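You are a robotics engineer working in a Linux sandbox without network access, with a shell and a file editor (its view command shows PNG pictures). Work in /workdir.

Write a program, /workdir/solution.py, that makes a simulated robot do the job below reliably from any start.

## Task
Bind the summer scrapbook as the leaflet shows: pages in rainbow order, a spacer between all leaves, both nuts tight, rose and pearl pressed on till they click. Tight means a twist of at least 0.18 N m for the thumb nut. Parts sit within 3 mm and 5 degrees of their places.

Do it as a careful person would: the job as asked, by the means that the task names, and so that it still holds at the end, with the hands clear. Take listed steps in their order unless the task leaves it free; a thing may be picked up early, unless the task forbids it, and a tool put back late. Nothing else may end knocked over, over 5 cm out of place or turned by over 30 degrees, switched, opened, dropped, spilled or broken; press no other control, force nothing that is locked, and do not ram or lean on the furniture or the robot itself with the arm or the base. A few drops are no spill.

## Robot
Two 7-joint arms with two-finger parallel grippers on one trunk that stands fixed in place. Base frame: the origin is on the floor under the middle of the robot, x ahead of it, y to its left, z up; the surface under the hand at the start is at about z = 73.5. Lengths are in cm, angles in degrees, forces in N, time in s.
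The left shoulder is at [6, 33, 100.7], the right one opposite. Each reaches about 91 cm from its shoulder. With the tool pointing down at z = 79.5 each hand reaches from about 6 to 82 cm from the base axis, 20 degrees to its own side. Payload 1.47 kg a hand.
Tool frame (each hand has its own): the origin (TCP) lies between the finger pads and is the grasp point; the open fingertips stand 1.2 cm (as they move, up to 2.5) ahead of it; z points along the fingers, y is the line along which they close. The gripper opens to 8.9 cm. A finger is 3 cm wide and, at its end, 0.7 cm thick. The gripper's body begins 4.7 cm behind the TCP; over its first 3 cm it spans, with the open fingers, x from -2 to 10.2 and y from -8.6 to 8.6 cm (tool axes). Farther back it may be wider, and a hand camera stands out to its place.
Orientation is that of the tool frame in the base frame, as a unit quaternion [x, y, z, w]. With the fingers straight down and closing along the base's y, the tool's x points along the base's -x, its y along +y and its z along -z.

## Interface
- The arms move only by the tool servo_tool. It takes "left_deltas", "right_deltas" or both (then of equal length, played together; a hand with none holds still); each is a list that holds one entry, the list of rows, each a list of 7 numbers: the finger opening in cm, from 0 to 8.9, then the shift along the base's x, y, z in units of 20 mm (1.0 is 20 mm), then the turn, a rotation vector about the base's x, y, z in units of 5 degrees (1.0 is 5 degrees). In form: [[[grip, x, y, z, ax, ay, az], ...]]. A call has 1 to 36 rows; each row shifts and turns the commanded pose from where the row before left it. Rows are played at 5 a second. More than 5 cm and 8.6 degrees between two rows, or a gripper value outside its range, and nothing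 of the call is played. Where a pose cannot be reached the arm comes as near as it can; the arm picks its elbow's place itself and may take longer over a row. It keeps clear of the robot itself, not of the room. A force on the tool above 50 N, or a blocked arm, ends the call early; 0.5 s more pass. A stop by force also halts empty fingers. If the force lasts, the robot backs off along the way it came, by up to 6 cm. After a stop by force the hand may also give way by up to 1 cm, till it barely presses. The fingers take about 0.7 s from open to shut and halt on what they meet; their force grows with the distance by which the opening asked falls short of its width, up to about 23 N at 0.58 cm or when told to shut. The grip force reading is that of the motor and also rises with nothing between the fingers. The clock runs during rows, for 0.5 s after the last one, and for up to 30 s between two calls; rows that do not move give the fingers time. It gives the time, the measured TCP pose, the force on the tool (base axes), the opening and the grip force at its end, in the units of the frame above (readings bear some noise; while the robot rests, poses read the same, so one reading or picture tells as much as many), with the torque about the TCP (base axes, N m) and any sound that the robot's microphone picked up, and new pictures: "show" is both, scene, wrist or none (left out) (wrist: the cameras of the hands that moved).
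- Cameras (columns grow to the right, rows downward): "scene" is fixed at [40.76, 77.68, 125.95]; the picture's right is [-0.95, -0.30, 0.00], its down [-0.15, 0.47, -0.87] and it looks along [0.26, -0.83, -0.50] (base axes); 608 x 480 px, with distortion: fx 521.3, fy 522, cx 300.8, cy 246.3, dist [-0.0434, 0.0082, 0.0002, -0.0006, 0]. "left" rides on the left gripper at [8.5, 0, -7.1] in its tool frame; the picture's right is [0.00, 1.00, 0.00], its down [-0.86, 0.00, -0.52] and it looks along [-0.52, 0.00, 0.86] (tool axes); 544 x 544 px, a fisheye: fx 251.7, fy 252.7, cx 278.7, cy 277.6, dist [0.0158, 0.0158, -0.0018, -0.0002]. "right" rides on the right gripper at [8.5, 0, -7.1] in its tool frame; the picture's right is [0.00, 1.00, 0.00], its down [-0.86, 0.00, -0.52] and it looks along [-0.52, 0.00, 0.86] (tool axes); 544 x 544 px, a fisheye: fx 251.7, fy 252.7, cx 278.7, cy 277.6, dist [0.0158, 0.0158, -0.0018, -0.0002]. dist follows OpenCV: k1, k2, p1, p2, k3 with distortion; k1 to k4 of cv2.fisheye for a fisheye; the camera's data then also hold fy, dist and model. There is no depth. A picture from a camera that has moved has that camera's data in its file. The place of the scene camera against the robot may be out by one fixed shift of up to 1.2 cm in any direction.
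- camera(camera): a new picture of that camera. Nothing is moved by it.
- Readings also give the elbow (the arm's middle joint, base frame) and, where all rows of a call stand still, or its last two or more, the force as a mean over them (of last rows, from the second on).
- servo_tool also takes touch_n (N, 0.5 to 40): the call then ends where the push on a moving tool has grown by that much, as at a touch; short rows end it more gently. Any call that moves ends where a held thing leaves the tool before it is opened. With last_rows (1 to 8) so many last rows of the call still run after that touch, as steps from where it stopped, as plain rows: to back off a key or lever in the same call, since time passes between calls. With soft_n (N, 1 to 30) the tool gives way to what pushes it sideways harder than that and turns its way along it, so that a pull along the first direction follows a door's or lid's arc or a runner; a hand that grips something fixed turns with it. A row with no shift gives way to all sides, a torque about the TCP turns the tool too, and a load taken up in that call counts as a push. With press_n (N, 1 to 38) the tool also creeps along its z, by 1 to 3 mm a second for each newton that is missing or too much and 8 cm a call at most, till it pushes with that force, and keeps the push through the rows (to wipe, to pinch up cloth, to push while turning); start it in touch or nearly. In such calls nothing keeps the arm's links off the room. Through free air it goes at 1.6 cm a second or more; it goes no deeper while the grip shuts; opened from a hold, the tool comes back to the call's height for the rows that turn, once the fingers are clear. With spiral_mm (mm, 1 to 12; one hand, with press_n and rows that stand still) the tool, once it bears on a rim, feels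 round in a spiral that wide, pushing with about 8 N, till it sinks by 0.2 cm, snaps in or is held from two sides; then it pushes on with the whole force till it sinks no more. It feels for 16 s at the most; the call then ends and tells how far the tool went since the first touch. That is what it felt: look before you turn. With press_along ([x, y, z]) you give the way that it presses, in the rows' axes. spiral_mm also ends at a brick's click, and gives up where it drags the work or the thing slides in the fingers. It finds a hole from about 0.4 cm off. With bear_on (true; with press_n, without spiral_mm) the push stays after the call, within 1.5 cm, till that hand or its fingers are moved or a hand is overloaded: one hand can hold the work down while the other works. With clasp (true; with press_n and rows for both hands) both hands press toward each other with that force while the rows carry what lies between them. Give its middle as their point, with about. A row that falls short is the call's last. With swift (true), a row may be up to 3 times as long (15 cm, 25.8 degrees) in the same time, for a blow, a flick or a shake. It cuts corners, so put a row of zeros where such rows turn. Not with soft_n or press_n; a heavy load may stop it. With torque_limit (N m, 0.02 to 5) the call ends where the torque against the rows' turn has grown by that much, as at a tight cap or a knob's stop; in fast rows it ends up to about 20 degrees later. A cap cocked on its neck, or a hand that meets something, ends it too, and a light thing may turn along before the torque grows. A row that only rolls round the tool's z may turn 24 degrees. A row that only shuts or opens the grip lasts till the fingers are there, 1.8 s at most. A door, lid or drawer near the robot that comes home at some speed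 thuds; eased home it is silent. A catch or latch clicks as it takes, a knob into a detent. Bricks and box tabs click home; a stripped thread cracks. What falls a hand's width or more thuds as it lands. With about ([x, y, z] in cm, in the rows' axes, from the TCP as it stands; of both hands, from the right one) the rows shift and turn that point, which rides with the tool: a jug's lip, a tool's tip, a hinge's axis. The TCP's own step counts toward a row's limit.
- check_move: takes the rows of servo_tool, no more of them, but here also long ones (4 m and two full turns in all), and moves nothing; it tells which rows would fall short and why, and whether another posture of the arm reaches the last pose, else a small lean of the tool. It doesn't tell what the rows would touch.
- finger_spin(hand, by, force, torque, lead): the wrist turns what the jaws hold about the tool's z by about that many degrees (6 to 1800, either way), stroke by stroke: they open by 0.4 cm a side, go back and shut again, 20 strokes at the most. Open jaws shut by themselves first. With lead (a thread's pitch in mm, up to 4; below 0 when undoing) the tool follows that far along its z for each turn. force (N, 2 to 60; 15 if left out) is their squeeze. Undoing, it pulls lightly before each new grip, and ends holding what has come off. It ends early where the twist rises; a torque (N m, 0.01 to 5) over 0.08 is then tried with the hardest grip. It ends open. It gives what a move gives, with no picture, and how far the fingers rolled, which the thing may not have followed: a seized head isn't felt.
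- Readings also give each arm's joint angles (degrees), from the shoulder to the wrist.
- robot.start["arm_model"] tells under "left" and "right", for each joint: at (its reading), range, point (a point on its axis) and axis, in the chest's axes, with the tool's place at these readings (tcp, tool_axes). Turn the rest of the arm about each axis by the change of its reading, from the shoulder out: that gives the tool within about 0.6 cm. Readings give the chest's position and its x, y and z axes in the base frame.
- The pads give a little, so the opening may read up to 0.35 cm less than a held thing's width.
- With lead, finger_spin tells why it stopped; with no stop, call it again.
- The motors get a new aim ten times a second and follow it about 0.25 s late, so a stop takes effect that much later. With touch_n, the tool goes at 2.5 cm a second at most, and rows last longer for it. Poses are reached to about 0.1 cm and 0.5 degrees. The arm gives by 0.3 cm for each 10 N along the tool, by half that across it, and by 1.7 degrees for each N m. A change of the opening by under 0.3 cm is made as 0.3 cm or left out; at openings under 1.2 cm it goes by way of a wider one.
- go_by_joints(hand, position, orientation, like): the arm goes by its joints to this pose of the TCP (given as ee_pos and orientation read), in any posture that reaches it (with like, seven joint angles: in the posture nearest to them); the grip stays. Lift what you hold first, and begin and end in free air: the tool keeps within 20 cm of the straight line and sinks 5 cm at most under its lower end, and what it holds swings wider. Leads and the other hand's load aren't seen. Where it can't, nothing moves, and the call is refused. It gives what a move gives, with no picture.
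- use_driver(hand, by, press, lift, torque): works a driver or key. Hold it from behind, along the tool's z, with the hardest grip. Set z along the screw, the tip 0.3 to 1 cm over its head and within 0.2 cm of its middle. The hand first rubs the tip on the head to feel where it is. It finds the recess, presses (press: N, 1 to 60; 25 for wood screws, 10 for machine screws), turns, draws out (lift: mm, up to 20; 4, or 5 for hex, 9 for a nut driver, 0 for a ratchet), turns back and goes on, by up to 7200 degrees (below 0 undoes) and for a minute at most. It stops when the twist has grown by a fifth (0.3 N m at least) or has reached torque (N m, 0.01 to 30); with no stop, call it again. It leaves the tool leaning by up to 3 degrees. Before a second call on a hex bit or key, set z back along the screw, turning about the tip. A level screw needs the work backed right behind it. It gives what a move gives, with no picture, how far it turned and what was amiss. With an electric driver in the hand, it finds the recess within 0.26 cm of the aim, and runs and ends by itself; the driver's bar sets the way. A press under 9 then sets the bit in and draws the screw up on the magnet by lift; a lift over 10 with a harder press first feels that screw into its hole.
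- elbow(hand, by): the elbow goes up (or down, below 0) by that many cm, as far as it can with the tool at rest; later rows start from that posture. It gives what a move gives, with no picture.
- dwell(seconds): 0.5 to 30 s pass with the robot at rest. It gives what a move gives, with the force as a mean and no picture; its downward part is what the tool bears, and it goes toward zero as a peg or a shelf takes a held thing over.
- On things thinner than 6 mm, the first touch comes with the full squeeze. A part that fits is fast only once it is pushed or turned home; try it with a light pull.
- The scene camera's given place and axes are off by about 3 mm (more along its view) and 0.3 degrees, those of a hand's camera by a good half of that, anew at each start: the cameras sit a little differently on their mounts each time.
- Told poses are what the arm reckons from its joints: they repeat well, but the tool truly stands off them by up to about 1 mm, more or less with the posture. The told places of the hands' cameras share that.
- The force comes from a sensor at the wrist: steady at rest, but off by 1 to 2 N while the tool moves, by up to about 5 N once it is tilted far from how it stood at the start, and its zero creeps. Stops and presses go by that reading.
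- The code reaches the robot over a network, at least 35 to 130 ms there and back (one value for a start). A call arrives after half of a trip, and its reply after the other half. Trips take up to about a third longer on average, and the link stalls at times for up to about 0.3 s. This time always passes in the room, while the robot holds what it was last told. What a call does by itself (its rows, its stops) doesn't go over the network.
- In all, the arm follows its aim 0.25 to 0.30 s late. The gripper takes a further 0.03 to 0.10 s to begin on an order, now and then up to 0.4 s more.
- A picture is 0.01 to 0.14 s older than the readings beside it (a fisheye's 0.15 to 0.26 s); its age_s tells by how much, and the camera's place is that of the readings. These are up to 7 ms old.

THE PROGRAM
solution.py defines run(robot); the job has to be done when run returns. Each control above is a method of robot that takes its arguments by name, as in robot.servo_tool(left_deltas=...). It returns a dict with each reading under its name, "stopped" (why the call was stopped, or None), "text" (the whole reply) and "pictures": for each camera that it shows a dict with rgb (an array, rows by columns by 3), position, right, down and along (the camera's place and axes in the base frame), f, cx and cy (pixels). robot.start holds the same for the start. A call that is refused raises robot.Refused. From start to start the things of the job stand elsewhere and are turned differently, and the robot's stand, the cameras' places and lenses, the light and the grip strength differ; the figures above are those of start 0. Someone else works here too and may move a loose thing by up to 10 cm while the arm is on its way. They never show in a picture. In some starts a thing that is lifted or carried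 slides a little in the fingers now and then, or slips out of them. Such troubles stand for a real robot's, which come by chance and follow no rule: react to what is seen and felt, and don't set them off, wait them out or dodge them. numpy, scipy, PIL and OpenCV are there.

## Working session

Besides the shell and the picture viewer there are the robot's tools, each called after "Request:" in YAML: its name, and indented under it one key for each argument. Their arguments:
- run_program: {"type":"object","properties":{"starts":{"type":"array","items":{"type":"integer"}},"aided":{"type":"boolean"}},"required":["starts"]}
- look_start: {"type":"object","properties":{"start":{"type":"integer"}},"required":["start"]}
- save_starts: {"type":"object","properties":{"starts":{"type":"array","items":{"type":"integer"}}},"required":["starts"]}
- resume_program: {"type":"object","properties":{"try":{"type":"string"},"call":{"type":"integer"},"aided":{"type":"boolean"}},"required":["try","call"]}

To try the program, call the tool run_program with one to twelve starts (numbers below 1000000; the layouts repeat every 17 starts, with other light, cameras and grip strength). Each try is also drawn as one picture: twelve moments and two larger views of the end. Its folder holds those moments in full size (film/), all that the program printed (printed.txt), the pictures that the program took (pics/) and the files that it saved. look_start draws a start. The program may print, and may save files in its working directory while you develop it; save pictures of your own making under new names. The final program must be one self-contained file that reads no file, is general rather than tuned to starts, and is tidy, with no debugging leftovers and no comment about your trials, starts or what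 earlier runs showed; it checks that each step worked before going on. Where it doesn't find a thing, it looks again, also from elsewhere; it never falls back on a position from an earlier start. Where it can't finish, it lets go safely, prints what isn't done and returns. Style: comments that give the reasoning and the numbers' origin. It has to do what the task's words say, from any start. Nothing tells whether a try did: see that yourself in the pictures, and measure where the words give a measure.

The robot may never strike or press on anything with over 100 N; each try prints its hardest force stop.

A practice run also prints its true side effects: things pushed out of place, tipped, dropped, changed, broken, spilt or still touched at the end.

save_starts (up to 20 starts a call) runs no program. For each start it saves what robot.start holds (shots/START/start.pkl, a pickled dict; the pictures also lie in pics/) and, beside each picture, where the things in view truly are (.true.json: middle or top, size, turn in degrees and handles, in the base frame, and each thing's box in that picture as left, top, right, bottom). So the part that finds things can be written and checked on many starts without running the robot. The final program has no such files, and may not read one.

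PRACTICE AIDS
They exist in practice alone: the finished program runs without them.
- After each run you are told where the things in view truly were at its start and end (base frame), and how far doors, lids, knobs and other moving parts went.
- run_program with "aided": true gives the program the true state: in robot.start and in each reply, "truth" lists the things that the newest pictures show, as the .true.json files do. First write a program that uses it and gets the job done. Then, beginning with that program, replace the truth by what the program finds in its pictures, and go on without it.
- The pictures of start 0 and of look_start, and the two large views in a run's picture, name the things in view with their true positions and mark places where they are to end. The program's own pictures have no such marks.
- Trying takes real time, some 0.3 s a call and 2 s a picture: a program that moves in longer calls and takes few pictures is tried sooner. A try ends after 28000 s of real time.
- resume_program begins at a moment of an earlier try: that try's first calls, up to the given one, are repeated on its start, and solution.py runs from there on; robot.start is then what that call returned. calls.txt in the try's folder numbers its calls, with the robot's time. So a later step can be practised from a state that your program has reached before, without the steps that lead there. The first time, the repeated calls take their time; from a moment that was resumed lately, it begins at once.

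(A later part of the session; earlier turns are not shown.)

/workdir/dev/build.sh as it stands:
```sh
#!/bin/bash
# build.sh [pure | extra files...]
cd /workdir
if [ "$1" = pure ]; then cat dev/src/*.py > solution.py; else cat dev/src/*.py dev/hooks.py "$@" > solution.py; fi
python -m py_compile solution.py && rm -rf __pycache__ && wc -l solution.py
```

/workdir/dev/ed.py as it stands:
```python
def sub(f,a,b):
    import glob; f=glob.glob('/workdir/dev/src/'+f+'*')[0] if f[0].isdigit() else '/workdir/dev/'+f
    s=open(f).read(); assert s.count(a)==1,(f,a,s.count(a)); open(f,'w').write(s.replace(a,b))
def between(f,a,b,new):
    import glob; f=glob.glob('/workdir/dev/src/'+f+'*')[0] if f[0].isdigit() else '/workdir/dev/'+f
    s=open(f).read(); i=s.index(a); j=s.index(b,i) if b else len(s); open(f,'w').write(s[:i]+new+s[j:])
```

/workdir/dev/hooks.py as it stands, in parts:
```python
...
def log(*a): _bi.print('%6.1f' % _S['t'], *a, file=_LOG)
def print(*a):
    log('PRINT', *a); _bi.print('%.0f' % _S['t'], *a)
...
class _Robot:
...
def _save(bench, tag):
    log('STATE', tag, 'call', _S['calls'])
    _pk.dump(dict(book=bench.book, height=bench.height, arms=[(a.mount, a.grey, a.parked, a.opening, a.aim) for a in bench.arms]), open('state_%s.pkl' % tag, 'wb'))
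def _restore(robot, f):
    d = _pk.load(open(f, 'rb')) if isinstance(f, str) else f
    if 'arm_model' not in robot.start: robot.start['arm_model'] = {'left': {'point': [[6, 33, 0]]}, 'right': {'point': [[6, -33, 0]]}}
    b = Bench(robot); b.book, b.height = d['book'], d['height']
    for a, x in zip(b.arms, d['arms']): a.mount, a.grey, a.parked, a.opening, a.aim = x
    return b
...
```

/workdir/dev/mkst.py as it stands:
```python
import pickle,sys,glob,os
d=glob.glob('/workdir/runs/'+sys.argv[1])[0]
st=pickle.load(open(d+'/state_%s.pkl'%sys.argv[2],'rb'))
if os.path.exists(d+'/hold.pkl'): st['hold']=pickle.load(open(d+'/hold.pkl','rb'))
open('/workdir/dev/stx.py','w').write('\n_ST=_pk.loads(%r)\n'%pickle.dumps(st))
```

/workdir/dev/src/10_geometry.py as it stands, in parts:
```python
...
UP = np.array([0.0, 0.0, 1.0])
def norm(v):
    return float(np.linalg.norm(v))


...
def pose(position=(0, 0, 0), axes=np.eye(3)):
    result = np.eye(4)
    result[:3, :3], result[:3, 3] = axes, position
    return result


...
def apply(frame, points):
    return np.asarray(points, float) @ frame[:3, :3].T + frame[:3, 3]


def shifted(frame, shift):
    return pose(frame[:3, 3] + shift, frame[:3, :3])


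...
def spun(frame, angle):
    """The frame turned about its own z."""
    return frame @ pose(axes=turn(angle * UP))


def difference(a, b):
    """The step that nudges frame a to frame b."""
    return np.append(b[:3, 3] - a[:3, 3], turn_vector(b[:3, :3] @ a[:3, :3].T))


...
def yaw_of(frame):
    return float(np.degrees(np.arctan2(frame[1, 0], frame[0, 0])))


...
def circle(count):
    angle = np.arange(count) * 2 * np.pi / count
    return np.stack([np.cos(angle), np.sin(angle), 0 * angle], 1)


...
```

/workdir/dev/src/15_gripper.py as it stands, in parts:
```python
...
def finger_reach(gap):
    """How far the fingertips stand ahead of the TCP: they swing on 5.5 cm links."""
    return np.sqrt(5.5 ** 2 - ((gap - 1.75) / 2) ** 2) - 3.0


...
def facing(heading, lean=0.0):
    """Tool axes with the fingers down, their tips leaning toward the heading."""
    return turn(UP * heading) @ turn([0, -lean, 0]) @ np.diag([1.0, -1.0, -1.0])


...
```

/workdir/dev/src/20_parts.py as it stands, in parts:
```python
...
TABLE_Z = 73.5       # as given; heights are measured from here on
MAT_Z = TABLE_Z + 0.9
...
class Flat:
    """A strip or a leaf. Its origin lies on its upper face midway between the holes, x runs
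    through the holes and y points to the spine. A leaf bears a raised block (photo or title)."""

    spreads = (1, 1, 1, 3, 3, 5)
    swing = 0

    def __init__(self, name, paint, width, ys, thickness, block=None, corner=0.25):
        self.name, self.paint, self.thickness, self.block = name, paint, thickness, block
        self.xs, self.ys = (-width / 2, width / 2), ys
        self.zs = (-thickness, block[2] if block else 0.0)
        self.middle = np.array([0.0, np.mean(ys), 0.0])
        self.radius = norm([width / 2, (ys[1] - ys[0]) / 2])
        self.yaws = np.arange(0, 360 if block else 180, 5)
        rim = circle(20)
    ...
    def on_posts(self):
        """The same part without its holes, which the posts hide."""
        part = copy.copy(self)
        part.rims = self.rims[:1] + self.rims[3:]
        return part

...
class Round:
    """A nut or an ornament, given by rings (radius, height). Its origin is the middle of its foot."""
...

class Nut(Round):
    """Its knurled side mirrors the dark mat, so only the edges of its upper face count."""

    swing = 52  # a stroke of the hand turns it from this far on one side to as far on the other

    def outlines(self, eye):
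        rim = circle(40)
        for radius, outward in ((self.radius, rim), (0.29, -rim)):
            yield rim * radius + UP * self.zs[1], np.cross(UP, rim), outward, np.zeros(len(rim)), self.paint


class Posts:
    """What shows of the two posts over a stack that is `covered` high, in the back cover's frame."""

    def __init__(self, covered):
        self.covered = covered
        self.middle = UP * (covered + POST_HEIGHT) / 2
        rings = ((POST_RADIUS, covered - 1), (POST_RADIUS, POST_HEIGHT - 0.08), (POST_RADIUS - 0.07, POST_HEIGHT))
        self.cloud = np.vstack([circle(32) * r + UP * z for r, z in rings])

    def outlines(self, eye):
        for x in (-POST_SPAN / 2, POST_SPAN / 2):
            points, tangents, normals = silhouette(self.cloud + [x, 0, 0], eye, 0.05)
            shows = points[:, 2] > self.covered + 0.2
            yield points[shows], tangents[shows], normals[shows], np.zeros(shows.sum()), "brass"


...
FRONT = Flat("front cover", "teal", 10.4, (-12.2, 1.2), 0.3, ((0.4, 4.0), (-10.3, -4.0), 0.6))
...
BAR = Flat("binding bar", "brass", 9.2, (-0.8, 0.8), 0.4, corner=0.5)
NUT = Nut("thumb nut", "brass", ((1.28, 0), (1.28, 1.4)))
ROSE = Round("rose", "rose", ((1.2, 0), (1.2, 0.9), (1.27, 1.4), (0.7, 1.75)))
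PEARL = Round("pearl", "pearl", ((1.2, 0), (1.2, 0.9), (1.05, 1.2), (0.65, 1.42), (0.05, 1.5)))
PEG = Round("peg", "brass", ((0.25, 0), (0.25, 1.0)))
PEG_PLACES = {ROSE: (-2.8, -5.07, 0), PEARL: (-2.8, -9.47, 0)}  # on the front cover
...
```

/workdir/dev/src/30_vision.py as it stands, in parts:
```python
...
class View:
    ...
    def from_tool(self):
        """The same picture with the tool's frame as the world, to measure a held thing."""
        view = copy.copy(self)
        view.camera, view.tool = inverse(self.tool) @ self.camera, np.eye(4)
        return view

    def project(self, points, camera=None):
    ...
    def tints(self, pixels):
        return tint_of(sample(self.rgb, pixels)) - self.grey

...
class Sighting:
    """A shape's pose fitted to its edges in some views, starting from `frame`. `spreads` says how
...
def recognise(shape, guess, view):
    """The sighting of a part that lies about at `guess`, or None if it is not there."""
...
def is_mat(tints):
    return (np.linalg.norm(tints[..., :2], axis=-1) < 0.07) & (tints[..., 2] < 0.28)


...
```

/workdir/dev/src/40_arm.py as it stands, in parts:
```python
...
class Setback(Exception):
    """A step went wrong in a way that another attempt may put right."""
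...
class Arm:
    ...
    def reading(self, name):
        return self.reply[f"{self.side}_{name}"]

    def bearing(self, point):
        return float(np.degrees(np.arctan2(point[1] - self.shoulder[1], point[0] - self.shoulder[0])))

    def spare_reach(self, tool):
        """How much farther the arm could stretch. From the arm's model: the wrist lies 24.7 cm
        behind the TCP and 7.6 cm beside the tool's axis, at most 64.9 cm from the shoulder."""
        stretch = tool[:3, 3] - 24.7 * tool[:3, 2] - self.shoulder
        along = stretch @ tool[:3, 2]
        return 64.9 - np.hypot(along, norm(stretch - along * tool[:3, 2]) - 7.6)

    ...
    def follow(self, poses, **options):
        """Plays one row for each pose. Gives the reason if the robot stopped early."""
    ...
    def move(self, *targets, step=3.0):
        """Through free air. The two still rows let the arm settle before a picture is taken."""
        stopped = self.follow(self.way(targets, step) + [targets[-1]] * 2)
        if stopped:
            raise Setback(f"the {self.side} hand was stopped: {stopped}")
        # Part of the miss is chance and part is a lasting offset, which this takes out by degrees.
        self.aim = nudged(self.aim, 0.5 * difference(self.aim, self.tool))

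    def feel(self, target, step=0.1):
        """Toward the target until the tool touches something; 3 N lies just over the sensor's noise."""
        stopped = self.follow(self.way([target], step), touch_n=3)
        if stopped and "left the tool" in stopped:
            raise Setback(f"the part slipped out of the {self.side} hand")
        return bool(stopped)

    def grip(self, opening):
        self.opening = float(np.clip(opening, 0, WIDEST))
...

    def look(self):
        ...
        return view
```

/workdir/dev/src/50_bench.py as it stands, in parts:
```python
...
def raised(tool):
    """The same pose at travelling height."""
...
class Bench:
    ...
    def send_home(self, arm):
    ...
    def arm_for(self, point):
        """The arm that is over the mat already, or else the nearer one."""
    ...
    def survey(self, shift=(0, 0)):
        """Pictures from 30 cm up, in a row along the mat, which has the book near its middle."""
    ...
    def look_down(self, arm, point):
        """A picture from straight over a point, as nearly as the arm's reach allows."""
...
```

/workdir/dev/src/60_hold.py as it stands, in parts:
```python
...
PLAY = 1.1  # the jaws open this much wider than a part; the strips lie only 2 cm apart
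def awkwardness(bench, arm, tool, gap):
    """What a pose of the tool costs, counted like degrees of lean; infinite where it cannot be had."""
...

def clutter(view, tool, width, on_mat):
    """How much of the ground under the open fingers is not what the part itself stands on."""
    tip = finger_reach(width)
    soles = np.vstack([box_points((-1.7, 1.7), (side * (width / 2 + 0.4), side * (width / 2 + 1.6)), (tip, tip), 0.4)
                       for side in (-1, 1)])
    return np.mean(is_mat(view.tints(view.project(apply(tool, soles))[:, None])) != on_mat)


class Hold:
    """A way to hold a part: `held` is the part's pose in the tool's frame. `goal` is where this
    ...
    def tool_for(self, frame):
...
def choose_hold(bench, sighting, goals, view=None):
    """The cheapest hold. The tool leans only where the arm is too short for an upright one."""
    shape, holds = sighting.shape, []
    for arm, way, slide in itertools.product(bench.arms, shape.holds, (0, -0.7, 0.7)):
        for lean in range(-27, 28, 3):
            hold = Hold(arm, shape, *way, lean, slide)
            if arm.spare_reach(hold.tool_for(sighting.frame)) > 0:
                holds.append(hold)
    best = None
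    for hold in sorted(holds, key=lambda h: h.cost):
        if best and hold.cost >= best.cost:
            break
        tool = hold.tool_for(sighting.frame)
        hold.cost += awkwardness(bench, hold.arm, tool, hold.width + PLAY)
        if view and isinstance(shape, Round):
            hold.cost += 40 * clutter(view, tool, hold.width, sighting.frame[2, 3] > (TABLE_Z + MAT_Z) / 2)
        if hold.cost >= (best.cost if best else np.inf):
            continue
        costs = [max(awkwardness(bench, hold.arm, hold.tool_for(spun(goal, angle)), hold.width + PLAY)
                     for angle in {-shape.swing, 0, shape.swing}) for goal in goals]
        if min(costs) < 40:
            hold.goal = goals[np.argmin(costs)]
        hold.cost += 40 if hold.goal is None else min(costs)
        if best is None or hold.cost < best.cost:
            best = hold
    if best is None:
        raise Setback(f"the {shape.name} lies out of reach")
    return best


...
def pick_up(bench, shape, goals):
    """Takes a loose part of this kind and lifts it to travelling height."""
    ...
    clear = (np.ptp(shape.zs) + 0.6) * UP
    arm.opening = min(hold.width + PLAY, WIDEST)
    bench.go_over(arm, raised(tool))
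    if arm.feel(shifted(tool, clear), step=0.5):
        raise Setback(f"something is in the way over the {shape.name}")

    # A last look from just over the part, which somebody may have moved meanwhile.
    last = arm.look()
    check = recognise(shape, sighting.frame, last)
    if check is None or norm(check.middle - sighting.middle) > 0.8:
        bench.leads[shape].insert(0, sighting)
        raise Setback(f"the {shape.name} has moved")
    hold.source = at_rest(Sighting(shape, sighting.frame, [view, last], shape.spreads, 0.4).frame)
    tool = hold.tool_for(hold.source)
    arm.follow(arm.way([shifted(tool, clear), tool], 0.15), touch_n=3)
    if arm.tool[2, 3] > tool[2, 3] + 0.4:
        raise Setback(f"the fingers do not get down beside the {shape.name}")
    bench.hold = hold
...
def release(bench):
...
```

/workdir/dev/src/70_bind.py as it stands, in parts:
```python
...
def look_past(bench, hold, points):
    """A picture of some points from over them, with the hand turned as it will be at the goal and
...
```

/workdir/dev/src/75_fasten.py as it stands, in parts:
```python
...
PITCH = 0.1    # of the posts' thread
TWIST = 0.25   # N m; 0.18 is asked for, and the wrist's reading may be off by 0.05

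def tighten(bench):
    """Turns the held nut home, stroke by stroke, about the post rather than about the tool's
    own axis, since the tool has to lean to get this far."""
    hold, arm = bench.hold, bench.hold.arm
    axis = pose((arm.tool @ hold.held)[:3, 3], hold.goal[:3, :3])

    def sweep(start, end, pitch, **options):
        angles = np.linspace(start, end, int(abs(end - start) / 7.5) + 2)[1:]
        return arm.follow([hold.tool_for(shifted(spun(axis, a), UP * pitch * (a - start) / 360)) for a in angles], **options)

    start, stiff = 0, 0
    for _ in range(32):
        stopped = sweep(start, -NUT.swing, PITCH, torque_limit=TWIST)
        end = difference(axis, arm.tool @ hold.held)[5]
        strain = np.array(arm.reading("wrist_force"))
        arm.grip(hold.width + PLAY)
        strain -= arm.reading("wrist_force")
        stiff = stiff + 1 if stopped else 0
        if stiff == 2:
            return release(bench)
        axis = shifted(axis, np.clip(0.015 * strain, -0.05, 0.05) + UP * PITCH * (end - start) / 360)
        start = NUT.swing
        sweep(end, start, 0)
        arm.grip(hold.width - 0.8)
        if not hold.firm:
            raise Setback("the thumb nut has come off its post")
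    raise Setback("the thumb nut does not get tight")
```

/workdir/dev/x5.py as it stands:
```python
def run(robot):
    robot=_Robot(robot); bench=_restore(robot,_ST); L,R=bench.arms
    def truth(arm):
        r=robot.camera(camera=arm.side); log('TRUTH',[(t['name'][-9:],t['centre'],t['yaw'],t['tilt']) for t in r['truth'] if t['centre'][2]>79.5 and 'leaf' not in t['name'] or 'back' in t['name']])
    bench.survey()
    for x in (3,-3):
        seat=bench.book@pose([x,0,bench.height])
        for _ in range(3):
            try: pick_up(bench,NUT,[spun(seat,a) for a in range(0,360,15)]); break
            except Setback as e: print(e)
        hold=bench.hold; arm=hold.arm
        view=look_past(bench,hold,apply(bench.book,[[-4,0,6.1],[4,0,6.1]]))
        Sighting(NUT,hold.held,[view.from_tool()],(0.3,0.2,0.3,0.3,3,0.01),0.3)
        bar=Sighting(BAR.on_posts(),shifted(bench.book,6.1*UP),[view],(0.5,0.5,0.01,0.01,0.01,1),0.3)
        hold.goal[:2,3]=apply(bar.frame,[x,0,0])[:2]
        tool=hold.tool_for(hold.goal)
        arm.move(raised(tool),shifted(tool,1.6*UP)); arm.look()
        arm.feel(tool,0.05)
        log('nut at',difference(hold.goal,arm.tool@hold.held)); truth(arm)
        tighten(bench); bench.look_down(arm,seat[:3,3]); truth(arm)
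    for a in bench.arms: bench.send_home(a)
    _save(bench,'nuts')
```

```bash
cd /workdir/dev; f=../runs/021_start23/log.txt; grep -E "TRUTH|nut at|hold |STATE|fit" $f | cut -c1-420; grep "sweep" $f | grep -v "gap 3" | sed -E 's/sweep<tighten//; s/ e\[[^]]*\]\[[^]]*\]//; s/rv\[[^]]*\]//; s/ +/ /g' | cut -c1-210
```

```text
 679.6   hold thumb nut right lean 27 w 2.56 cost 29.8  [-1.58 -0.91  3.1 ] rv[ 13.5 -23.4] yaw 30.0 2.0s
 685.9     fit0 thumb nut recognise<inspect [4] [76.57 11.66 73.91] rv[0. 0.] yaw 0.0 d [ 0.02  0.17 -0.03] [-0.  0. -0.] sup 1.00 weak 1.00 vis 1.00 paint 0.80 0.00
 685.9   hold thumb nut right lean 27 w 2.56 cost 70.3  [-1.58 -0.91  3.1 ] rv[ 13.5 -23.4] yaw 30.0 2.2s
 693.9     fit1 thumb nut recognise<pick_up [5] [76.77 11.78 73.87] rv[-0. -0.] yaw -0.0 d [ 0.2   0.11 -0.04] [-0. -0. -0.] sup 0.21 weak 0.15 vis 1.00 paint 0.00 0.00
 693.9   hold thumb nut right lean 27 w 2.56 cost 30.3  [-1.58 -0.91  3.1 ] rv[ 13.5 -23.4] yaw 30.0 2.0s
 698.3     fit2 thumb nut recognise<inspect [6] [76.17 11.59 73.88] rv[ 0. -0.] yaw -0.0 d [-0.4  -0.07 -0.03] [ 0. -0. -0.] sup 0.15 weak 0.05 vis 1.00 paint 0.00 0.00
 699.8     fit3 thumb nut recognise<inspect [7] [76.49  6.63 73.91] rv[0. 0.] yaw -0.0 d [-0.06  0.16 -0.04] [-0.  0. -0.] sup 1.00 weak 1.00 vis 1.00 paint 0.72 0.00
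 699.8   hold thumb nut right lean 24 w 2.56 cost 62.7  [-0.27 -0.16  3.08] rv[ 12.  -20.8] yaw 30.0 1.2s
 707.0     fit4 thumb nut recognise<pick_up [8] [76.35  6.48 74.01] rv[-0.  0.] yaw -0.0 d [-0.14 -0.15  0.11] [-0.  0.  0.] sup 0.79 weak 0.57 vis 1.00 paint 0.26 0.00
 707.0   hold thumb nut right lean 21 w 2.56 cost 23.3  [-1.38 -0.8   3.06] rv[ 10.5 -18.2] yaw 30.0 0.9s
 710.3     fit5 thumb nut recognise<inspect [9] [76.51  6.6  73.89] rv[-0.  0.] yaw -0.0 d [ 0.03 -0.02 -0.02] [-0.  0. -0.] sup 1.00 weak 1.00 vis 1.00 paint 0.73 0.00
 710.3   hold thumb nut right lean 24 w 2.56 cost 62.8  [-0.27 -0.16  3.08] rv[ 12.  -20.8] yaw 30.0 1.1s
 717.4     fit6 thumb nut recognise<pick_up [10] [76.35  6.52 74.04] rv[-0.  0.] yaw -0.0 d [-0.16 -0.09  0.15] [-0.  0.  0.] sup 0.80 weak 0.60 vis 1.00 paint 0.24 0.00
```

```bash
cd /workdir/dev; python - <<'EOF'
from ed import *
sub('20','''    spreads = (1, 1, 1, 3, 3, 5)
    swing = 0
''','''    spreads = (1, 1, 1, 3, 3, 5)
''')
sub('20','''    swing = 0
''','')
sub('20','''
    swing = 52  # a stroke of the hand turns it from this far on one side to as far on the other
''','')
sub('20','((1.28, 0), (1.28, 1.4))','((1.26, 0), (1.26, 1.4))')
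between('60','        costs = [max(awk','        if min(costs)','''        costs = [awkwardness(bench, hold.arm, hold.tool_for(goal), hold.width + PLAY) for goal in goals]
''')
sub('60','''    check = recognise(shape, sighting.frame, last)
    if check is None or norm(check.middle - sighting.middle) > 0.8:''','''    check = Sighting(shape, sighting.frame, [last], shape.spreads)
    if check.support < 0.55 or norm(check.middle - sighting.middle) > 0.8:''')
sub('60','''sighting.frame[2, 3] > (TABLE_Z + MAT_Z) / 2)''','''on_mat(sighting, view))''')
sub('60','''def clutter(''','''def on_mat(sighting, view):
    return is_mat(view.tints(view.project(apply(sighting.frame, sighting.shape.halo))[:, None])).mean() > 0.5


def clutter(''')
between('75','def tighten',None,'''SWING = 52     # a stroke turns a nut from this far on one side to as far on the other


def stroke_hold(bench, nut):
    """The most upright hold in which a hand can make a whole stroke; its goal is the stroke's middle."""
    for lean in range(0, 28, 2):
        for arm in sorted(bench.arms, key=lambda arm: norm(arm.shoulder - nut[:3, 3])):
            hold = Hold(arm, NUT, *NUT.holds[0], lean, 0)
            hold.goal = spun(pose(nut[:3, 3]), arm.bearing(nut[:3, 3]))
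            if all(arm.spare_reach(raised(hold.tool_for(spun(hold.goal, a)))) > 0.7 for a in (-SWING, SWING)):
                return hold
    raise Setback("no hand can turn the thumb nut")


def tighten(bench, nut):
    """Turns a nut home, stroke by stroke, about the post rather than about the tool's
    own axis, since the tool may have to lean to get this far."""
    hold = stroke_hold(bench, nut)
    arm = hold.arm
    views = [bench.look_down(arm, nut[:3, 3])]
    arm.opening = hold.width + PLAY
    tool = hold.tool_for(spun(hold.goal, SWING))
    arm.move(raised(tool), shifted(tool, 1.6 * UP))
    axis = Sighting(NUT, hold.goal, views + [arm.look()], (0.3, 0.3, 0.2, 0.01, 0.01, 0.01), 0.3).frame
    arm.feel(hold.tool_for(spun(axis, SWING)), 0.15)

    def sweep(start, end, pitch, **options):
        angles = np.linspace(start, end, int(abs(end - start) / 8) + 2)[1:]
        return arm.follow([hold.tool_for(shifted(spun(axis, a), UP * pitch * (a - start) / 360)) for a in angles], **options)

    stiff = 0
    bench.hold = hold
    for _ in range(32):
        arm.grip(hold.width - 0.8)
        if not hold.firm:
            raise Setback("the thumb nut has come off its post")
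        stopped = sweep(SWING, -SWING, PITCH, torque_limit=TWIST)
        end = difference(axis, arm.tool @ hold.held)[5]
        strain = np.array(arm.reading("wrist_force"))
        arm.grip(hold.width + PLAY)
        strain -= arm.reading("wrist_force")
        stiff = stiff + 1 if stopped else 0
        if stiff == 2:
            return release(bench)
        axis = shifted(axis, np.clip(0.015 * strain, -0.05, 0.05) + UP * PITCH * (end - SWING) / 360)
        sweep(end, SWING, 0)
    raise Setback("the thumb nut does not get tight")


''')
sub('x5.py','tighten(bench);','nut=arm.tool@hold.held; release(bench); tighten(bench,nut); arm=bench.arm_for(seat[:3,3]);')
EOF
./build.sh dev/st23.py dev/x5.py
cat > nl.sh <<'EOF'
f=/workdir/runs/$1/log.txt; grep -E "TRUTH|nut at|hold |STATE|fit" $f | sed -E 's/ +/ /g' | cut -c1-420; grep "sweep" $f | grep -v "gap 3" | sed -E 's/sweep<tighten//; s/ e\[[^]]*\]\[[^]]*\]//; s/rv\[[^]]*\]//; s/ +/ /g' | cut -c1-210
EOF
```

```text
1303 solution.py
```

Request:
resume_program:
  try: "013_start23"
  call: 362
  aided: true

```text
start 23: the program ran to its end; ended at 1228 s after 265 calls; force stops 0; side effects: none; picture: runs/022_start23/film.png
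truly, at the start (base frame, cm): spacer strip middle [67.5, 19.1, 75.5], turned -90.0 degrees; scrapbook page middle [53.5, 13.6, 75.7], turned -90.0 degrees; spacer strip middle [67.5, 15.5, 75.5], turned -90.0 degrees; scrapbook page middle [53.5, -35.4, 75.7], turned -90.0 degrees; spacer strip middle [67.5, 11.9, 75.5], turned -90.0 degrees; scrapbook page middle [53.5, -2.4, 75.7], turned -90.0 degrees; spacer strip middle [67.5, 8.3, 75.5], turned -90.0 degrees; scrapbook page middle [53.5, -51.4, 75.7], turned -90.0 degrees; spacer strip middle [67.5, -48.9, 75.5], turned -90.0 degrees; scrapbook page middle [53.0, -18.9, 75.7], turned -90.0 degrees; spacer strip middle [67.5, -52.5, 75.5], turned -90.0 degrees; scrapbook page middle [66.3, -2.4, 75.7], turned -90.0 degrees; spacer strip middle [67.5, -56.1, 75.5], turned -90.0 degrees; scrapbook front cover middle [66.3, -35.0, 75.9], turned -90.0 degrees; binding bar middle [67.5, -45.3, 75.4], turned -90.0 degrees; thumb nut middle [76.5, 11.5, 75.1], turned -90.0 degrees
truly, at the end (base frame, cm): scrapbook page middle [66.3, -18.9, 75.8], turned -90.0 degrees; scrapbook page middle [66.3, -18.8, 76.6], turned -90.0 degrees; scrapbook page middle [66.3, -18.9, 77.4], turned -90.0 degrees; scrapbook page middle [66.2, -18.9, 78.2], turned -90.0 degrees; scrapbook page middle [66.3, -18.9, 79.1], turned -90.0 degrees; scrapbook page middle [66.2, -18.8, 79.9], turned -90.0 degrees; scrapbook front cover middle [66.2, -18.4, 80.9], turned -90.0 degrees; binding bar middle [66.2, -12.9, 80.6], turned -90.0 degrees; thumb nut middle [63.2, -12.9, 81.5], turned 172.0 degrees; thumb nut middle [69.2, -12.9, 81.5], turned -144.0 degrees; rose stud middle [74.0, -30.1, 75.1], turned -179.0 degrees; pearl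 stud middle [68.2, -62.4, 74.2], turned 147.0 degrees; blue shorts middle [64.7, 43.4, 76.7], its own corners (two of the hem, then the upper outer ends) [[60.2, 44.8, 73.6], [61.5, 32.1, 73.6], [72.4, 31.7, 74.1], [74.8, 44.7, 73.8]], the middle of its top edge [67.3, 35.7, 73.6], 19% lying open
693 the thumb nut has moved
```

```bash
cd /workdir/dev; bash nl.sh 022_start23
```

```text
 679.8 hold thumb nut left lean 15 w 2.52 cost 16.5 [-1.3 0.35 2.99] rv[ -3.9 -14.5] yaw -15.0 0.3s
 687.1 fit0 thumb nut recognise<inspect [4] [76.43 11.55 74.2 ] rv[0. 0.] yaw 0.0 d [-0.09 0.04 0.08] [ 0. 0. -0.] sup 1.00 weak 1.00 vis 1.00 paint 0.59 0.00
 687.1 hold thumb nut left lean 15 w 2.52 cost 16.5 [-1.3 0.35 2.99] rv[ -3.9 -14.5] yaw -15.0 0.3s
 693.1 fit1 thumb nut pick_up<run [5] [76.47 11.6 74.26] rv[-0. 0.] yaw -0.0 d [0.05 0.05 0.05] [-0. 0. -0.] sup 0.20 weak 0.12 vis 1.00 paint 0.00 0.00
 693.1 hold thumb nut left lean 15 w 2.52 cost 16.5 [-1.3 0.35 2.99] rv[ -3.9 -14.5] yaw -15.0 0.3s
 695.6 fit2 thumb nut recognise<inspect [6] [76.27 11.68 74.16] rv[-0. -0.] yaw -0.0 d [-0.16 0.13 -0.04] [-0. -0. -0.] sup 0.26 weak 0.25 vis 1.00 paint 0.00 0.00
 697.2 fit3 thumb nut recognise<inspect [7] [76.46 6.56 74.25] rv[0. 0.] yaw -0.0 d [0.03 0.08 0.01] [ 0. 0. -0.] sup 1.00 weak 1.00 vis 1.00 paint 0.66 0.00
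 697.2 hold thumb nut left lean 15 w 2.52 cost 16.6 [-1.3 0.35 2.99] rv[ -3.9 -14.5] yaw -15.0 0.2s
 703.2 fit4 thumb nut pick_up<run [8] [76.42 6.54 74.35] rv[ 0. -0.] yaw -0.0 d [-0.04 -0.02 0.11] [ 0. -0. 0.] sup 1.00 weak 1.00 vis 1.00 paint 0.49 0.00
 703.2 fit5 thumb nut pick_up<run [7, 8] [76.45 6.54 74.43] rv[ 0. -0.] yaw -0.0 d [-0.01 -0.02 0.18] [ 0. -0. 0.] sup 1.00 weak 1.00 vis 1.00 paint 0.66 0.00
 713.4 fit6 thumb nut run<<module> [9] [ 0.5 -0. 3.22] rv[ -0.3 -14.1] yaw -15.5 d [-0.01 -0.03 0.01] [0. 0.7 0. ] sup 1.00 weak 1.00 vis 0.76 paint 0.54 0.00
 713.4 fit7 binding bar run<<module> [9] [ 66.31 -12.94 80.94] rv[0. 0.] yaw 0.4 d [0.07 0.07 0. ] [ 0. -0. -0.1] sup 1.00 weak 1.00 vis 1.00 paint 0.64 0.00
 721.4 nut at [ 0.01 0.01 0.62 0.17 -0.27 0.02]
 721.4 TRUTH [('book page', [66.4, -18.8, 79.7], -90.0, 0), ('ont cover', [66.3, -18.5, 80.8], -90.0, 0), ('nding bar', [66.4, -12.9, 80.7], -90.0, 0), ('thumb nut', [69.4, -12.9, 82.2], -105.0, 0), ('ack cover', [66.4, -18.4, 78.2], -90.0, 0)]
 735.5 fit8 thumb nut tighten<run [11, 12] [ 69.32 -12.95 81.39] rv[0. 0.] yaw 17.6 d [-0.01 -0.04 -0.17] [0. 0. 0.] sup 0.96 weak 0.95 vis 1.00 paint 0.56 0.08
 957.8 TRUTH [('book page', [66.3, -18.8, 79.9], -90.0, 2), ('ont cover', [66.2, -18.4, 80.9], -91.0, 3), ('nding bar', [66.3, -12.9, 80.6], -90.0, 2), ('thumb nut', [69.3, -13.0, 81.5], -146.0, 0), ('ack cover', [66.3, -18.4, 78.2], -90.0, 0)]
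 957.8 hold thumb nut left lean 9 w 2.52 cost 11.2 [-1.09 0. 2.89] rv[ 0. -9.] yaw 0.0 0.2s
 965.8 fit9 thumb nut recognise<inspect [14] [76.43 6.77 73.96] rv[-0. 0.] yaw -0.0 d [-0.05 0.08 -0.02] [-0. -0. 0.] sup 0.20 weak 0.00 vis 1.00 paint 0.00 0.00
 967.9 fit10 thumb nut recognise<inspect [15] [71.73 19.56 74.19] rv[-0. -0.] yaw 0.0 d [ 0.14 -0.24 0.08] [-0. 0. -0.] sup 1.00 weak 1.00 vis 1.00 paint 0.51 0.00
 967.9 hold thumb nut left lean 6 w 2.52 cost 6.9 [-0.26 0. 2.83] rv[ 0. -6.] yaw 0.0 0.4s
 973.9 fit11 thumb nut pick_up<run [16] [71.57 19.49 74.27] rv[0. 0.] yaw 0.0 d [-0.16 -0.07 0.08] [0. 0. 0.] sup 1.00 weak 1.00 vis 1.00 paint 0.56 0.03
 973.9 fit12 thumb nut pick_up<run [15, 16] [71.73 19.52 74.5 ] rv[-0. -0.] yaw 0.0 d [-0.01 -0.04 0.31] [-0. -0. -0.] sup 1.00 weak 1.00 vis 1.00 paint 0.50 0.00
 984.7 fit13 thumb nut run<<module> [17] [-0.13 -0.01 2.94] rv[-0.1 -5. ] yaw -0.2 d [-0.07 -0.03 0.08] [0. 1.1 0. ] sup 0.89 weak 0.68 vis 0.78 paint 0.34 0.02
 984.7 fit14 binding bar run<<module> [17] [ 66.31 -12.82 80.94] rv[0. 0.] yaw -0.3 d [0.07 0.19 0. ] [ 0. 0. -0.8] sup 0.78 weak 0.78 vis 1.00 paint 0.70 0.04
 991.5 nut at [-0.02 -0.06 0.61 -0.01 -0.07 -0.13]
 991.5 TRUTH [('book page', [66.3, -18.7, 79.9], -90.0, 2), ('ont cover', [66.2, -18.3, 80.9], -90.0, 3), ('nding bar', [66.3, -12.8, 80.6], -90.0, 2), ('thumb nut', [63.3, -12.9, 82.2], -134.0, 0), ('thumb nut', [69.3, -12.9, 81.5], -146.0, 0), ('ack cover', [66.3, -18.4, 78.2], -90.0, 0)]
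1005.6 fit15 thumb nut tighten<run [19, 20] [ 63.29 -12.92 81.42] rv[ 0. -0.] yaw 19.4 d [ 0. -0.06 -0.13] [ 0. -0. -0.] sup 0.96 weak 0.93 vis 1.00 paint 0.57 0.09
1224.0 TRUTH [('book page', [66.2, -18.8, 79.9], -90.0, 2), ('ont cover', [66.2, -18.4, 80.9], -90.0, 3), ('nding bar', [66.2, -12.9, 80.6], -90.0, 2), ('thumb nut', [63.2, -12.9, 81.5], 172.0, 0), ('thumb nut', [69.2, -12.9, 81.5], -144.0, 0), ('ack cover', [66.2, -18.4, 78.2], -90.0, 0)]
1228.4 STATE nuts call 265
 743.5 #46 R [ 69.3 -12.9 84. ] yaw -34.4 F [0.2, 1.6, 0.5] Tz -0.01 gap 2.52 21.0 
 753.6 #50 R [ 69.32 -12.96 84. ] yaw -34.2 F [-0.4, -0.9, 0.6] Tz -0.01 gap 2.52 22.3 
 762.9 #54 R [ 69.3 -12.93 84.02] yaw -34.1 F [-0.5, -0.5, 0.5] Tz -0.01 gap 2.52 21.7 
 772.3 #58 R [ 69.35 -12.94 83.99] yaw -34.3 F [-0.5, -0.9, 0.6] Tz -0.02 gap 2.52 22.0 
 781.7 #62 R [ 69.32 -12.92 83.91] yaw -34.3 F [-0.6, -0.5, 0.6] Tz -0.03 gap 2.52 19.5 
 790.9 #66 R [ 69.32 -12.93 83.88] yaw -34.4 F [-0.5, -0.8, 0.8] Tz -0.03 gap 2.56 21.7 
 800.3 #70 R [ 69.31 -12.89 83.87] yaw -34.1 F [-0.6, -0.4, 0.7] Tz -0.03 gap 2.48 19.1 
 810.1 #74 R [ 69.34 -12.92 83.82] yaw -34.2 F [-0.4, -0.6, 0.6] Tz -0.03 gap 2.56 21.7 
 819.5 #78 R [ 69.32 -12.91 83.79] yaw -34.4 F [-0.4, -0.6, 0.7] Tz -0.03 gap 2.48 19.3 
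 829.0 #82 R [ 69.31 -12.92 83.77] yaw -34.6 F [-0.3, -0.9, 0.7] Tz -0.03 gap 2.56 21.0 
 838.4 #86 R [ 69.29 -12.91 83.75] yaw -34.2 F [-0.7, -0.5, 0.7] Tz -0.05 gap 2.48 19.1 
 847.6 #90 R [ 69.3 -12.89 83.67] yaw -34.6 F [-0.4, -0.1, 0.7] Tz -0.03 gap 2.56 20.3 
 857.7 #94 R [ 69.35 -12.91 83.67] yaw -34.3 F [-0.4, -0.4, 0.9] Tz -0.05 gap 2.48 19.9 
 867.0 #98 R [ 69.31 -12.9 83.62] yaw -34.4 F [-0.4, -0.8, 0.7] Tz 0.01 gap 2.52 22.0 
 876.4 #102 R [ 69.31 -12.89 83.64] yaw -34.3 F [-0.5, -0.6, 0.8] Tz -0.03 gap 2.52 22.3 
 885.9 #106 R [ 69.32 -12.91 83.63] yaw -34.3 F [-0.7, -0.3, 0.9] Tz 0.01 gap 2.52 22.5 
 895.7 #110 R [ 69.33 -12.9 83.56] yaw -34.6 F [-0.7, -0.7, 1.0] Tz -0.03 gap 2.52 22.6 
 905.3 #114 R [ 69.35 -12.9 83.57] yaw -34.3 F [-0.7, -0.6, 0.7] Tz -0.03 gap 2.52 21.9 
 914.7 #118 R [ 69.3 -12.91 83.49] yaw -34.6 F [-0.7, -1.1, 0.8] Tz 0.02 gap 2.52 22.1 
 924.8 #122 R [ 69.31 -12.88 83.46] yaw -34.4 F [-0.8, -0.4, 0.8] Tz 0.01 gap 2.48 19.2 
 935.5 #126 R [ 69.3 -12.95 83.41] yaw -34.2 F [-0.6, -0.4, 0.9] Tz -0.01 gap 2.48 16.8 
 945.5 #130 R [ 69.31 -12.93 83.4 ] yaw 18.9 F [-2.0, -0.2, 1.2] Tz -0.02 gap 2.48 19.4 STOP stopped in row 8 (right hand): the torque grew by the amount asked; the commanded pose is now the measured one 
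 952.1 #134 R [ 69.34 -12.95 83.37] yaw 45.6 F [-1.1, -0.5, 0.8] Tz -0.06 gap 2.48 19.6 STOP stopped in row 4 (right hand): the torque grew by the amount asked; the commanded pose is now the measured one 
1013.5 #169 R [ 63.31 -12.9 84.08] yaw -32.6 F [-0.8, -0.3, 0.9] Tz -0.03 gap 2.52 21.3 
1022.8 #173 R [ 63.31 -12.9 84.04] yaw -32.7 F [-0.9, -0.2, 0.9] Tz -0.01 gap 2.52 21.2 
1032.9 #177 R [ 63.29 -12.9 84.01] yaw -32.5 F [-0.5, -0.3, 0.9] Tz -0.02 gap 2.52 22.2 
1042.2 #181 R [ 63.25 -12.88 83.98] yaw -32.5 F [-0.6, -0.1, 0.9] Tz -0.02 gap 2.52 21.9 
1051.7 #185 R [ 63.27 -12.89 83.96] yaw -32.6 F [-1.0, 0.2, 0.9] Tz -0.02 gap 2.48 22.4 
1060.9 #189 R [ 63.24 -12.9 83.96] yaw -32.7 F [-0.7, -0.2, 1.0] Tz -0.01 gap 2.56 21.4 
1070.8 #193 R [ 63.26 -12.9 83.92] yaw -32.7 F [-0.7, 0.0, 0.9] Tz -0.01 gap 2.48 19.5 
1080.7 #197 R [ 63.27 -12.91 83.93] yaw -32.6 F [-0.8, 0.3, 0.8] Tz 0.01 gap 2.56 22.3 
1089.9 #201 R [ 63.24 -12.9 83.87] yaw -32.6 F [-0.9, -0.4, 0.5] Tz 0.01 gap 2.48 20.9 
1099.2 #205 R [ 63.26 -12.91 83.82] yaw -32.8 F [-0.8, -0.5, 0.8] Tz -0.01 gap 2.56 22.0 
1108.6 #209 R [ 63.26 -12.92 83.82] yaw -32.5 F [-0.9, 0.0, 1.0] Tz -0.03 gap 2.48 22.5 
1118.6 #213 R [ 63.27 -12.91 83.77] yaw -32.5 F [-0.7, -0.7, 0.7] Tz -0.04 gap 2.56 22.1 
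1128.3 #217 R [ 63.26 -12.92 83.73] yaw -32.6 F [-0.8, -0.2, 0.9] Tz -0.01 gap 2.52 22.1 
1137.5 #221 R [ 63.26 -12.91 83.72] yaw -32.8 F [-1.1, -0.4, 0.8] Tz -0.02 gap 2.56 22.3 
1147.0 #225 R [ 63.29 -12.93 83.7 ] yaw -32.7 F [-0.9, -0.9, 1.0] Tz -0.01 gap 2.52 21.7 
1156.6 #229 R [ 63.26 -12.93 83.66] yaw -32.8 F [-1.0, -0.1, 0.8] Tz -0.01 gap 2.52 22.0 
1166.2 #233 R [ 63.29 -12.93 83.66] yaw -32.6 F [-0.8, -0.6, 0.9] Tz -0.02 gap 2.52 21.8 
1175.4 #237 R [ 63.24 -12.91 83.6 ] yaw -32.6 F [-0.8, -0.3, 1.1] Tz -0.02 gap 2.52 21.9 
1184.6 #241 R [ 63.28 -12.94 83.6 ] yaw -32.5 F [-1.0, -0.4, 1.0] Tz -0.02 gap 2.52 22.0 
1193.9 #245 R [ 63.27 -12.92 83.57] yaw -32.5 F [-1.0, -0.6, 0.9] Tz -0.02 gap 2.48 21.0 
1204.1 #249 R [ 63.23 -12.91 83.56] yaw -32.3 F [-0.9, -0.3, 0.9] Tz 0.05 gap 2.56 22.5 
1212.7 #253 R [ 63.24 -12.98 83.49] yaw 40.2 F [-0.7, -0.7, 0.8] Tz -0.07 gap 2.48 20.2 STOP stopped in row 5 (right hand): the torque grew by the amount asked; the commanded pose is now the measured one 
1217.8 #257 R [ 63.28 -12.84 83.49] yaw 64.5 F [-0.3, -0.1, 0.8] Tz -0.03 gap 2.48 20.0 STOP stopped in row 3 (right hand): the torque grew by the amount asked; the commanded pose is now the measured one 
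```

```bash
cd /workdir/dev; python mkst.py 022_start23 nuts; tail -1 ../runs/022_start23/calls.txt; python - <<'EOF'
from ed import *
between('20','class Nut(Round)','class Posts','''class Disc(Round):
    """A brass cylinder. Its side mirrors the surroundings, so only the edges of its top count."""

    def __init__(self, name, radius, height, bore=0.0):
        super().__init__(name, "brass", ((radius, 0), (radius, height)))
        self.bore = bore

    def outlines(self, eye):
        rim = circle(40)
        for radius, outward in ((self.radius, rim), (self.bore, -rim)):
            if radius:
                yield rim * radius + UP * self.zs[1], np.cross(UP, rim), outward, np.zeros(len(rim)), self.paint


''')
sub('20','Nut("thumb nut", "brass", ((1.26, 0), (1.26, 1.4)))','Disc("thumb nut", 1.26, 1.4, bore=0.29)')
sub('20','Round("peg", "brass", ((0.25, 0), (0.25, 1.0)))','Disc("peg", 0.2, 1.0)')
EOF
cat > x6.py <<'EOF'

def run(robot):
    robot=_Robot(robot); bench=_restore(robot,_ST); L,R=bench.arms
    def truth(arm):
        r=robot.camera(camera=arm.side); log('TRUTH',[(t['name'][-10:],t['centre'],t['foot_top_z'],t['tilt']) for t in r['truth'] if t['centre'][2]>79.5 and ('stud' in t['name'] or 'cover' in t['name'])])
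    bench.survey()
    for sh in (ROSE,PEARL):
        seat=bench.book@pose(np.add(PEG_PLACES[sh],[0,0,5.7]))
        for _ in range(3):
            try: pick_up(bench,sh,[spun(seat,a) for a in range(0,360,15)]); break
            except Setback as e: print(e)
        hold=bench.hold; arm=hold.arm
        view=look_past(bench,hold,apply(seat,[[-2,3.5,0],[2,3.5,0]]))
        Sighting(sh,hold.held,[view.from_tool()],(0.3,0.2,0.3,0.3,3,0.01),0.3)
        cov=Sighting(FRONT.on_posts(),shifted(bench.book,5.6*UP),[view],(0.5,0.5,0.3,3,3,1),0.3)
        peg=Sighting(PEG,cov.frame@pose(PEG_PLACES[sh]),[view],(0.5,0.5,0.01,.01,.01,.01),0.2)
        hold.goal[:3,3]=apply(peg.frame,UP)-UP
        tool=hold.tool_for(hold.goal)
        arm.move(raised(tool),shifted(tool,1.6*UP)); arm.look()
        arm.feel(shifted(tool,-0.3*UP),0.05)
        log('nut at',difference(hold.goal,arm.tool@hold.held)); truth(arm)
        _save(bench,sh.name); _pk.dump((hold.held,hold.goal),open('hold.pkl','wb'))
        if sh is PEARL:
            arm.grip(3.6); t=pose(hold.goal[:3,3]+UP*(3.0+finger_reach(0)),facing(yaw_of(arm.tool))); arm.move(shifted(arm.aim,2*UP),t); truth(arm); arm.grip(0); arm.feel(shifted(t,-2*UP))
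        for n in (5,10,15,20,28,36):
            arm.follow([arm.aim]*12,press_n=n,press_along=[0,0,-1]); truth(arm)
        arm.grip(3.6) if sh is ROSE else 0
        arm.move(raised(arm.aim)); bench.hold=None; bench.look_down(arm,seat[:3,3]); truth(arm)
    for a in bench.arms: bench.send_home(a)
EOF
./build.sh dev/stx.py dev/x6.py
```

```text
627 1228.4 s go_by_joints
1314 solution.py
```

Request:
resume_program:
  try: "022_start23"
  call: 627
  aided: true

```text
start 23: the program ran to its end; ended at 1394 s after 80 calls; force stops 0; side effects: none; picture: runs/023_start23/film.png
truly, at the start (base frame, cm): spacer strip middle [67.5, 19.1, 75.5], turned -90.0 degrees; scrapbook page middle [53.5, 13.6, 75.7], turned -90.0 degrees; spacer strip middle [67.5, 15.5, 75.5], turned -90.0 degrees; scrapbook page middle [53.5, -35.4, 75.7], turned -90.0 degrees; spacer strip middle [67.5, 11.9, 75.5], turned -90.0 degrees; scrapbook page middle [53.5, -2.4, 75.7], turned -90.0 degrees; spacer strip middle [67.5, 8.3, 75.5], turned -90.0 degrees; scrapbook page middle [53.5, -51.4, 75.7], turned -90.0 degrees; spacer strip middle [67.5, -48.9, 75.5], turned -90.0 degrees; scrapbook page middle [53.0, -18.9, 75.7], turned -90.0 degrees; spacer strip middle [67.5, -52.5, 75.5], turned -90.0 degrees; scrapbook page middle [66.3, -2.4, 75.7], turned -90.0 degrees; spacer strip middle [67.5, -56.1, 75.5], turned -90.0 degrees; scrapbook front cover middle [66.3, -35.0, 75.9], turned -90.0 degrees; binding bar middle [67.5, -45.3, 75.4], turned -90.0 degrees; thumb nut middle [76.5, 11.5, 75.1], turned -90.0 degrees
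truly, at the end (base frame, cm): spacer strip middle [66.4, -12.9, 75.1], turned -90.0 degrees; scrapbook page middle [66.5, -18.8, 75.8], turned -90.0 degrees; spacer strip middle [66.4, -12.9, 75.9], turned -90.0 degrees; scrapbook page middle [66.5, -18.8, 76.6], turned -90.0 degrees; spacer strip middle [66.4, -12.9, 76.7], turned -90.0 degrees; scrapbook page middle [66.5, -18.8, 77.4], turned -90.0 degrees; spacer strip middle [66.4, -12.9, 77.4], turned -90.0 degrees; scrapbook page middle [66.4, -18.8, 78.2], turned -90.0 degrees; spacer strip middle [66.4, -13.0, 78.2], turned -90.0 degrees; scrapbook page middle [66.5, -18.9, 79.0], turned -90.0 degrees; spacer strip middle [66.5, -12.9, 79.0], turned -90.0 degrees; scrapbook page middle [66.5, -18.7, 79.9], turned -90.0 degrees; spacer strip middle [66.5, -12.9, 79.7], turned -90.0 degrees; scrapbook front cover middle [66.5, -18.3, 80.9], turned -90.0 degrees; binding bar middle [66.5, -12.8, 80.6], turned -90.0 degrees; thumb nut middle [63.4, -12.9, 81.5], turned 176.0 degrees
```

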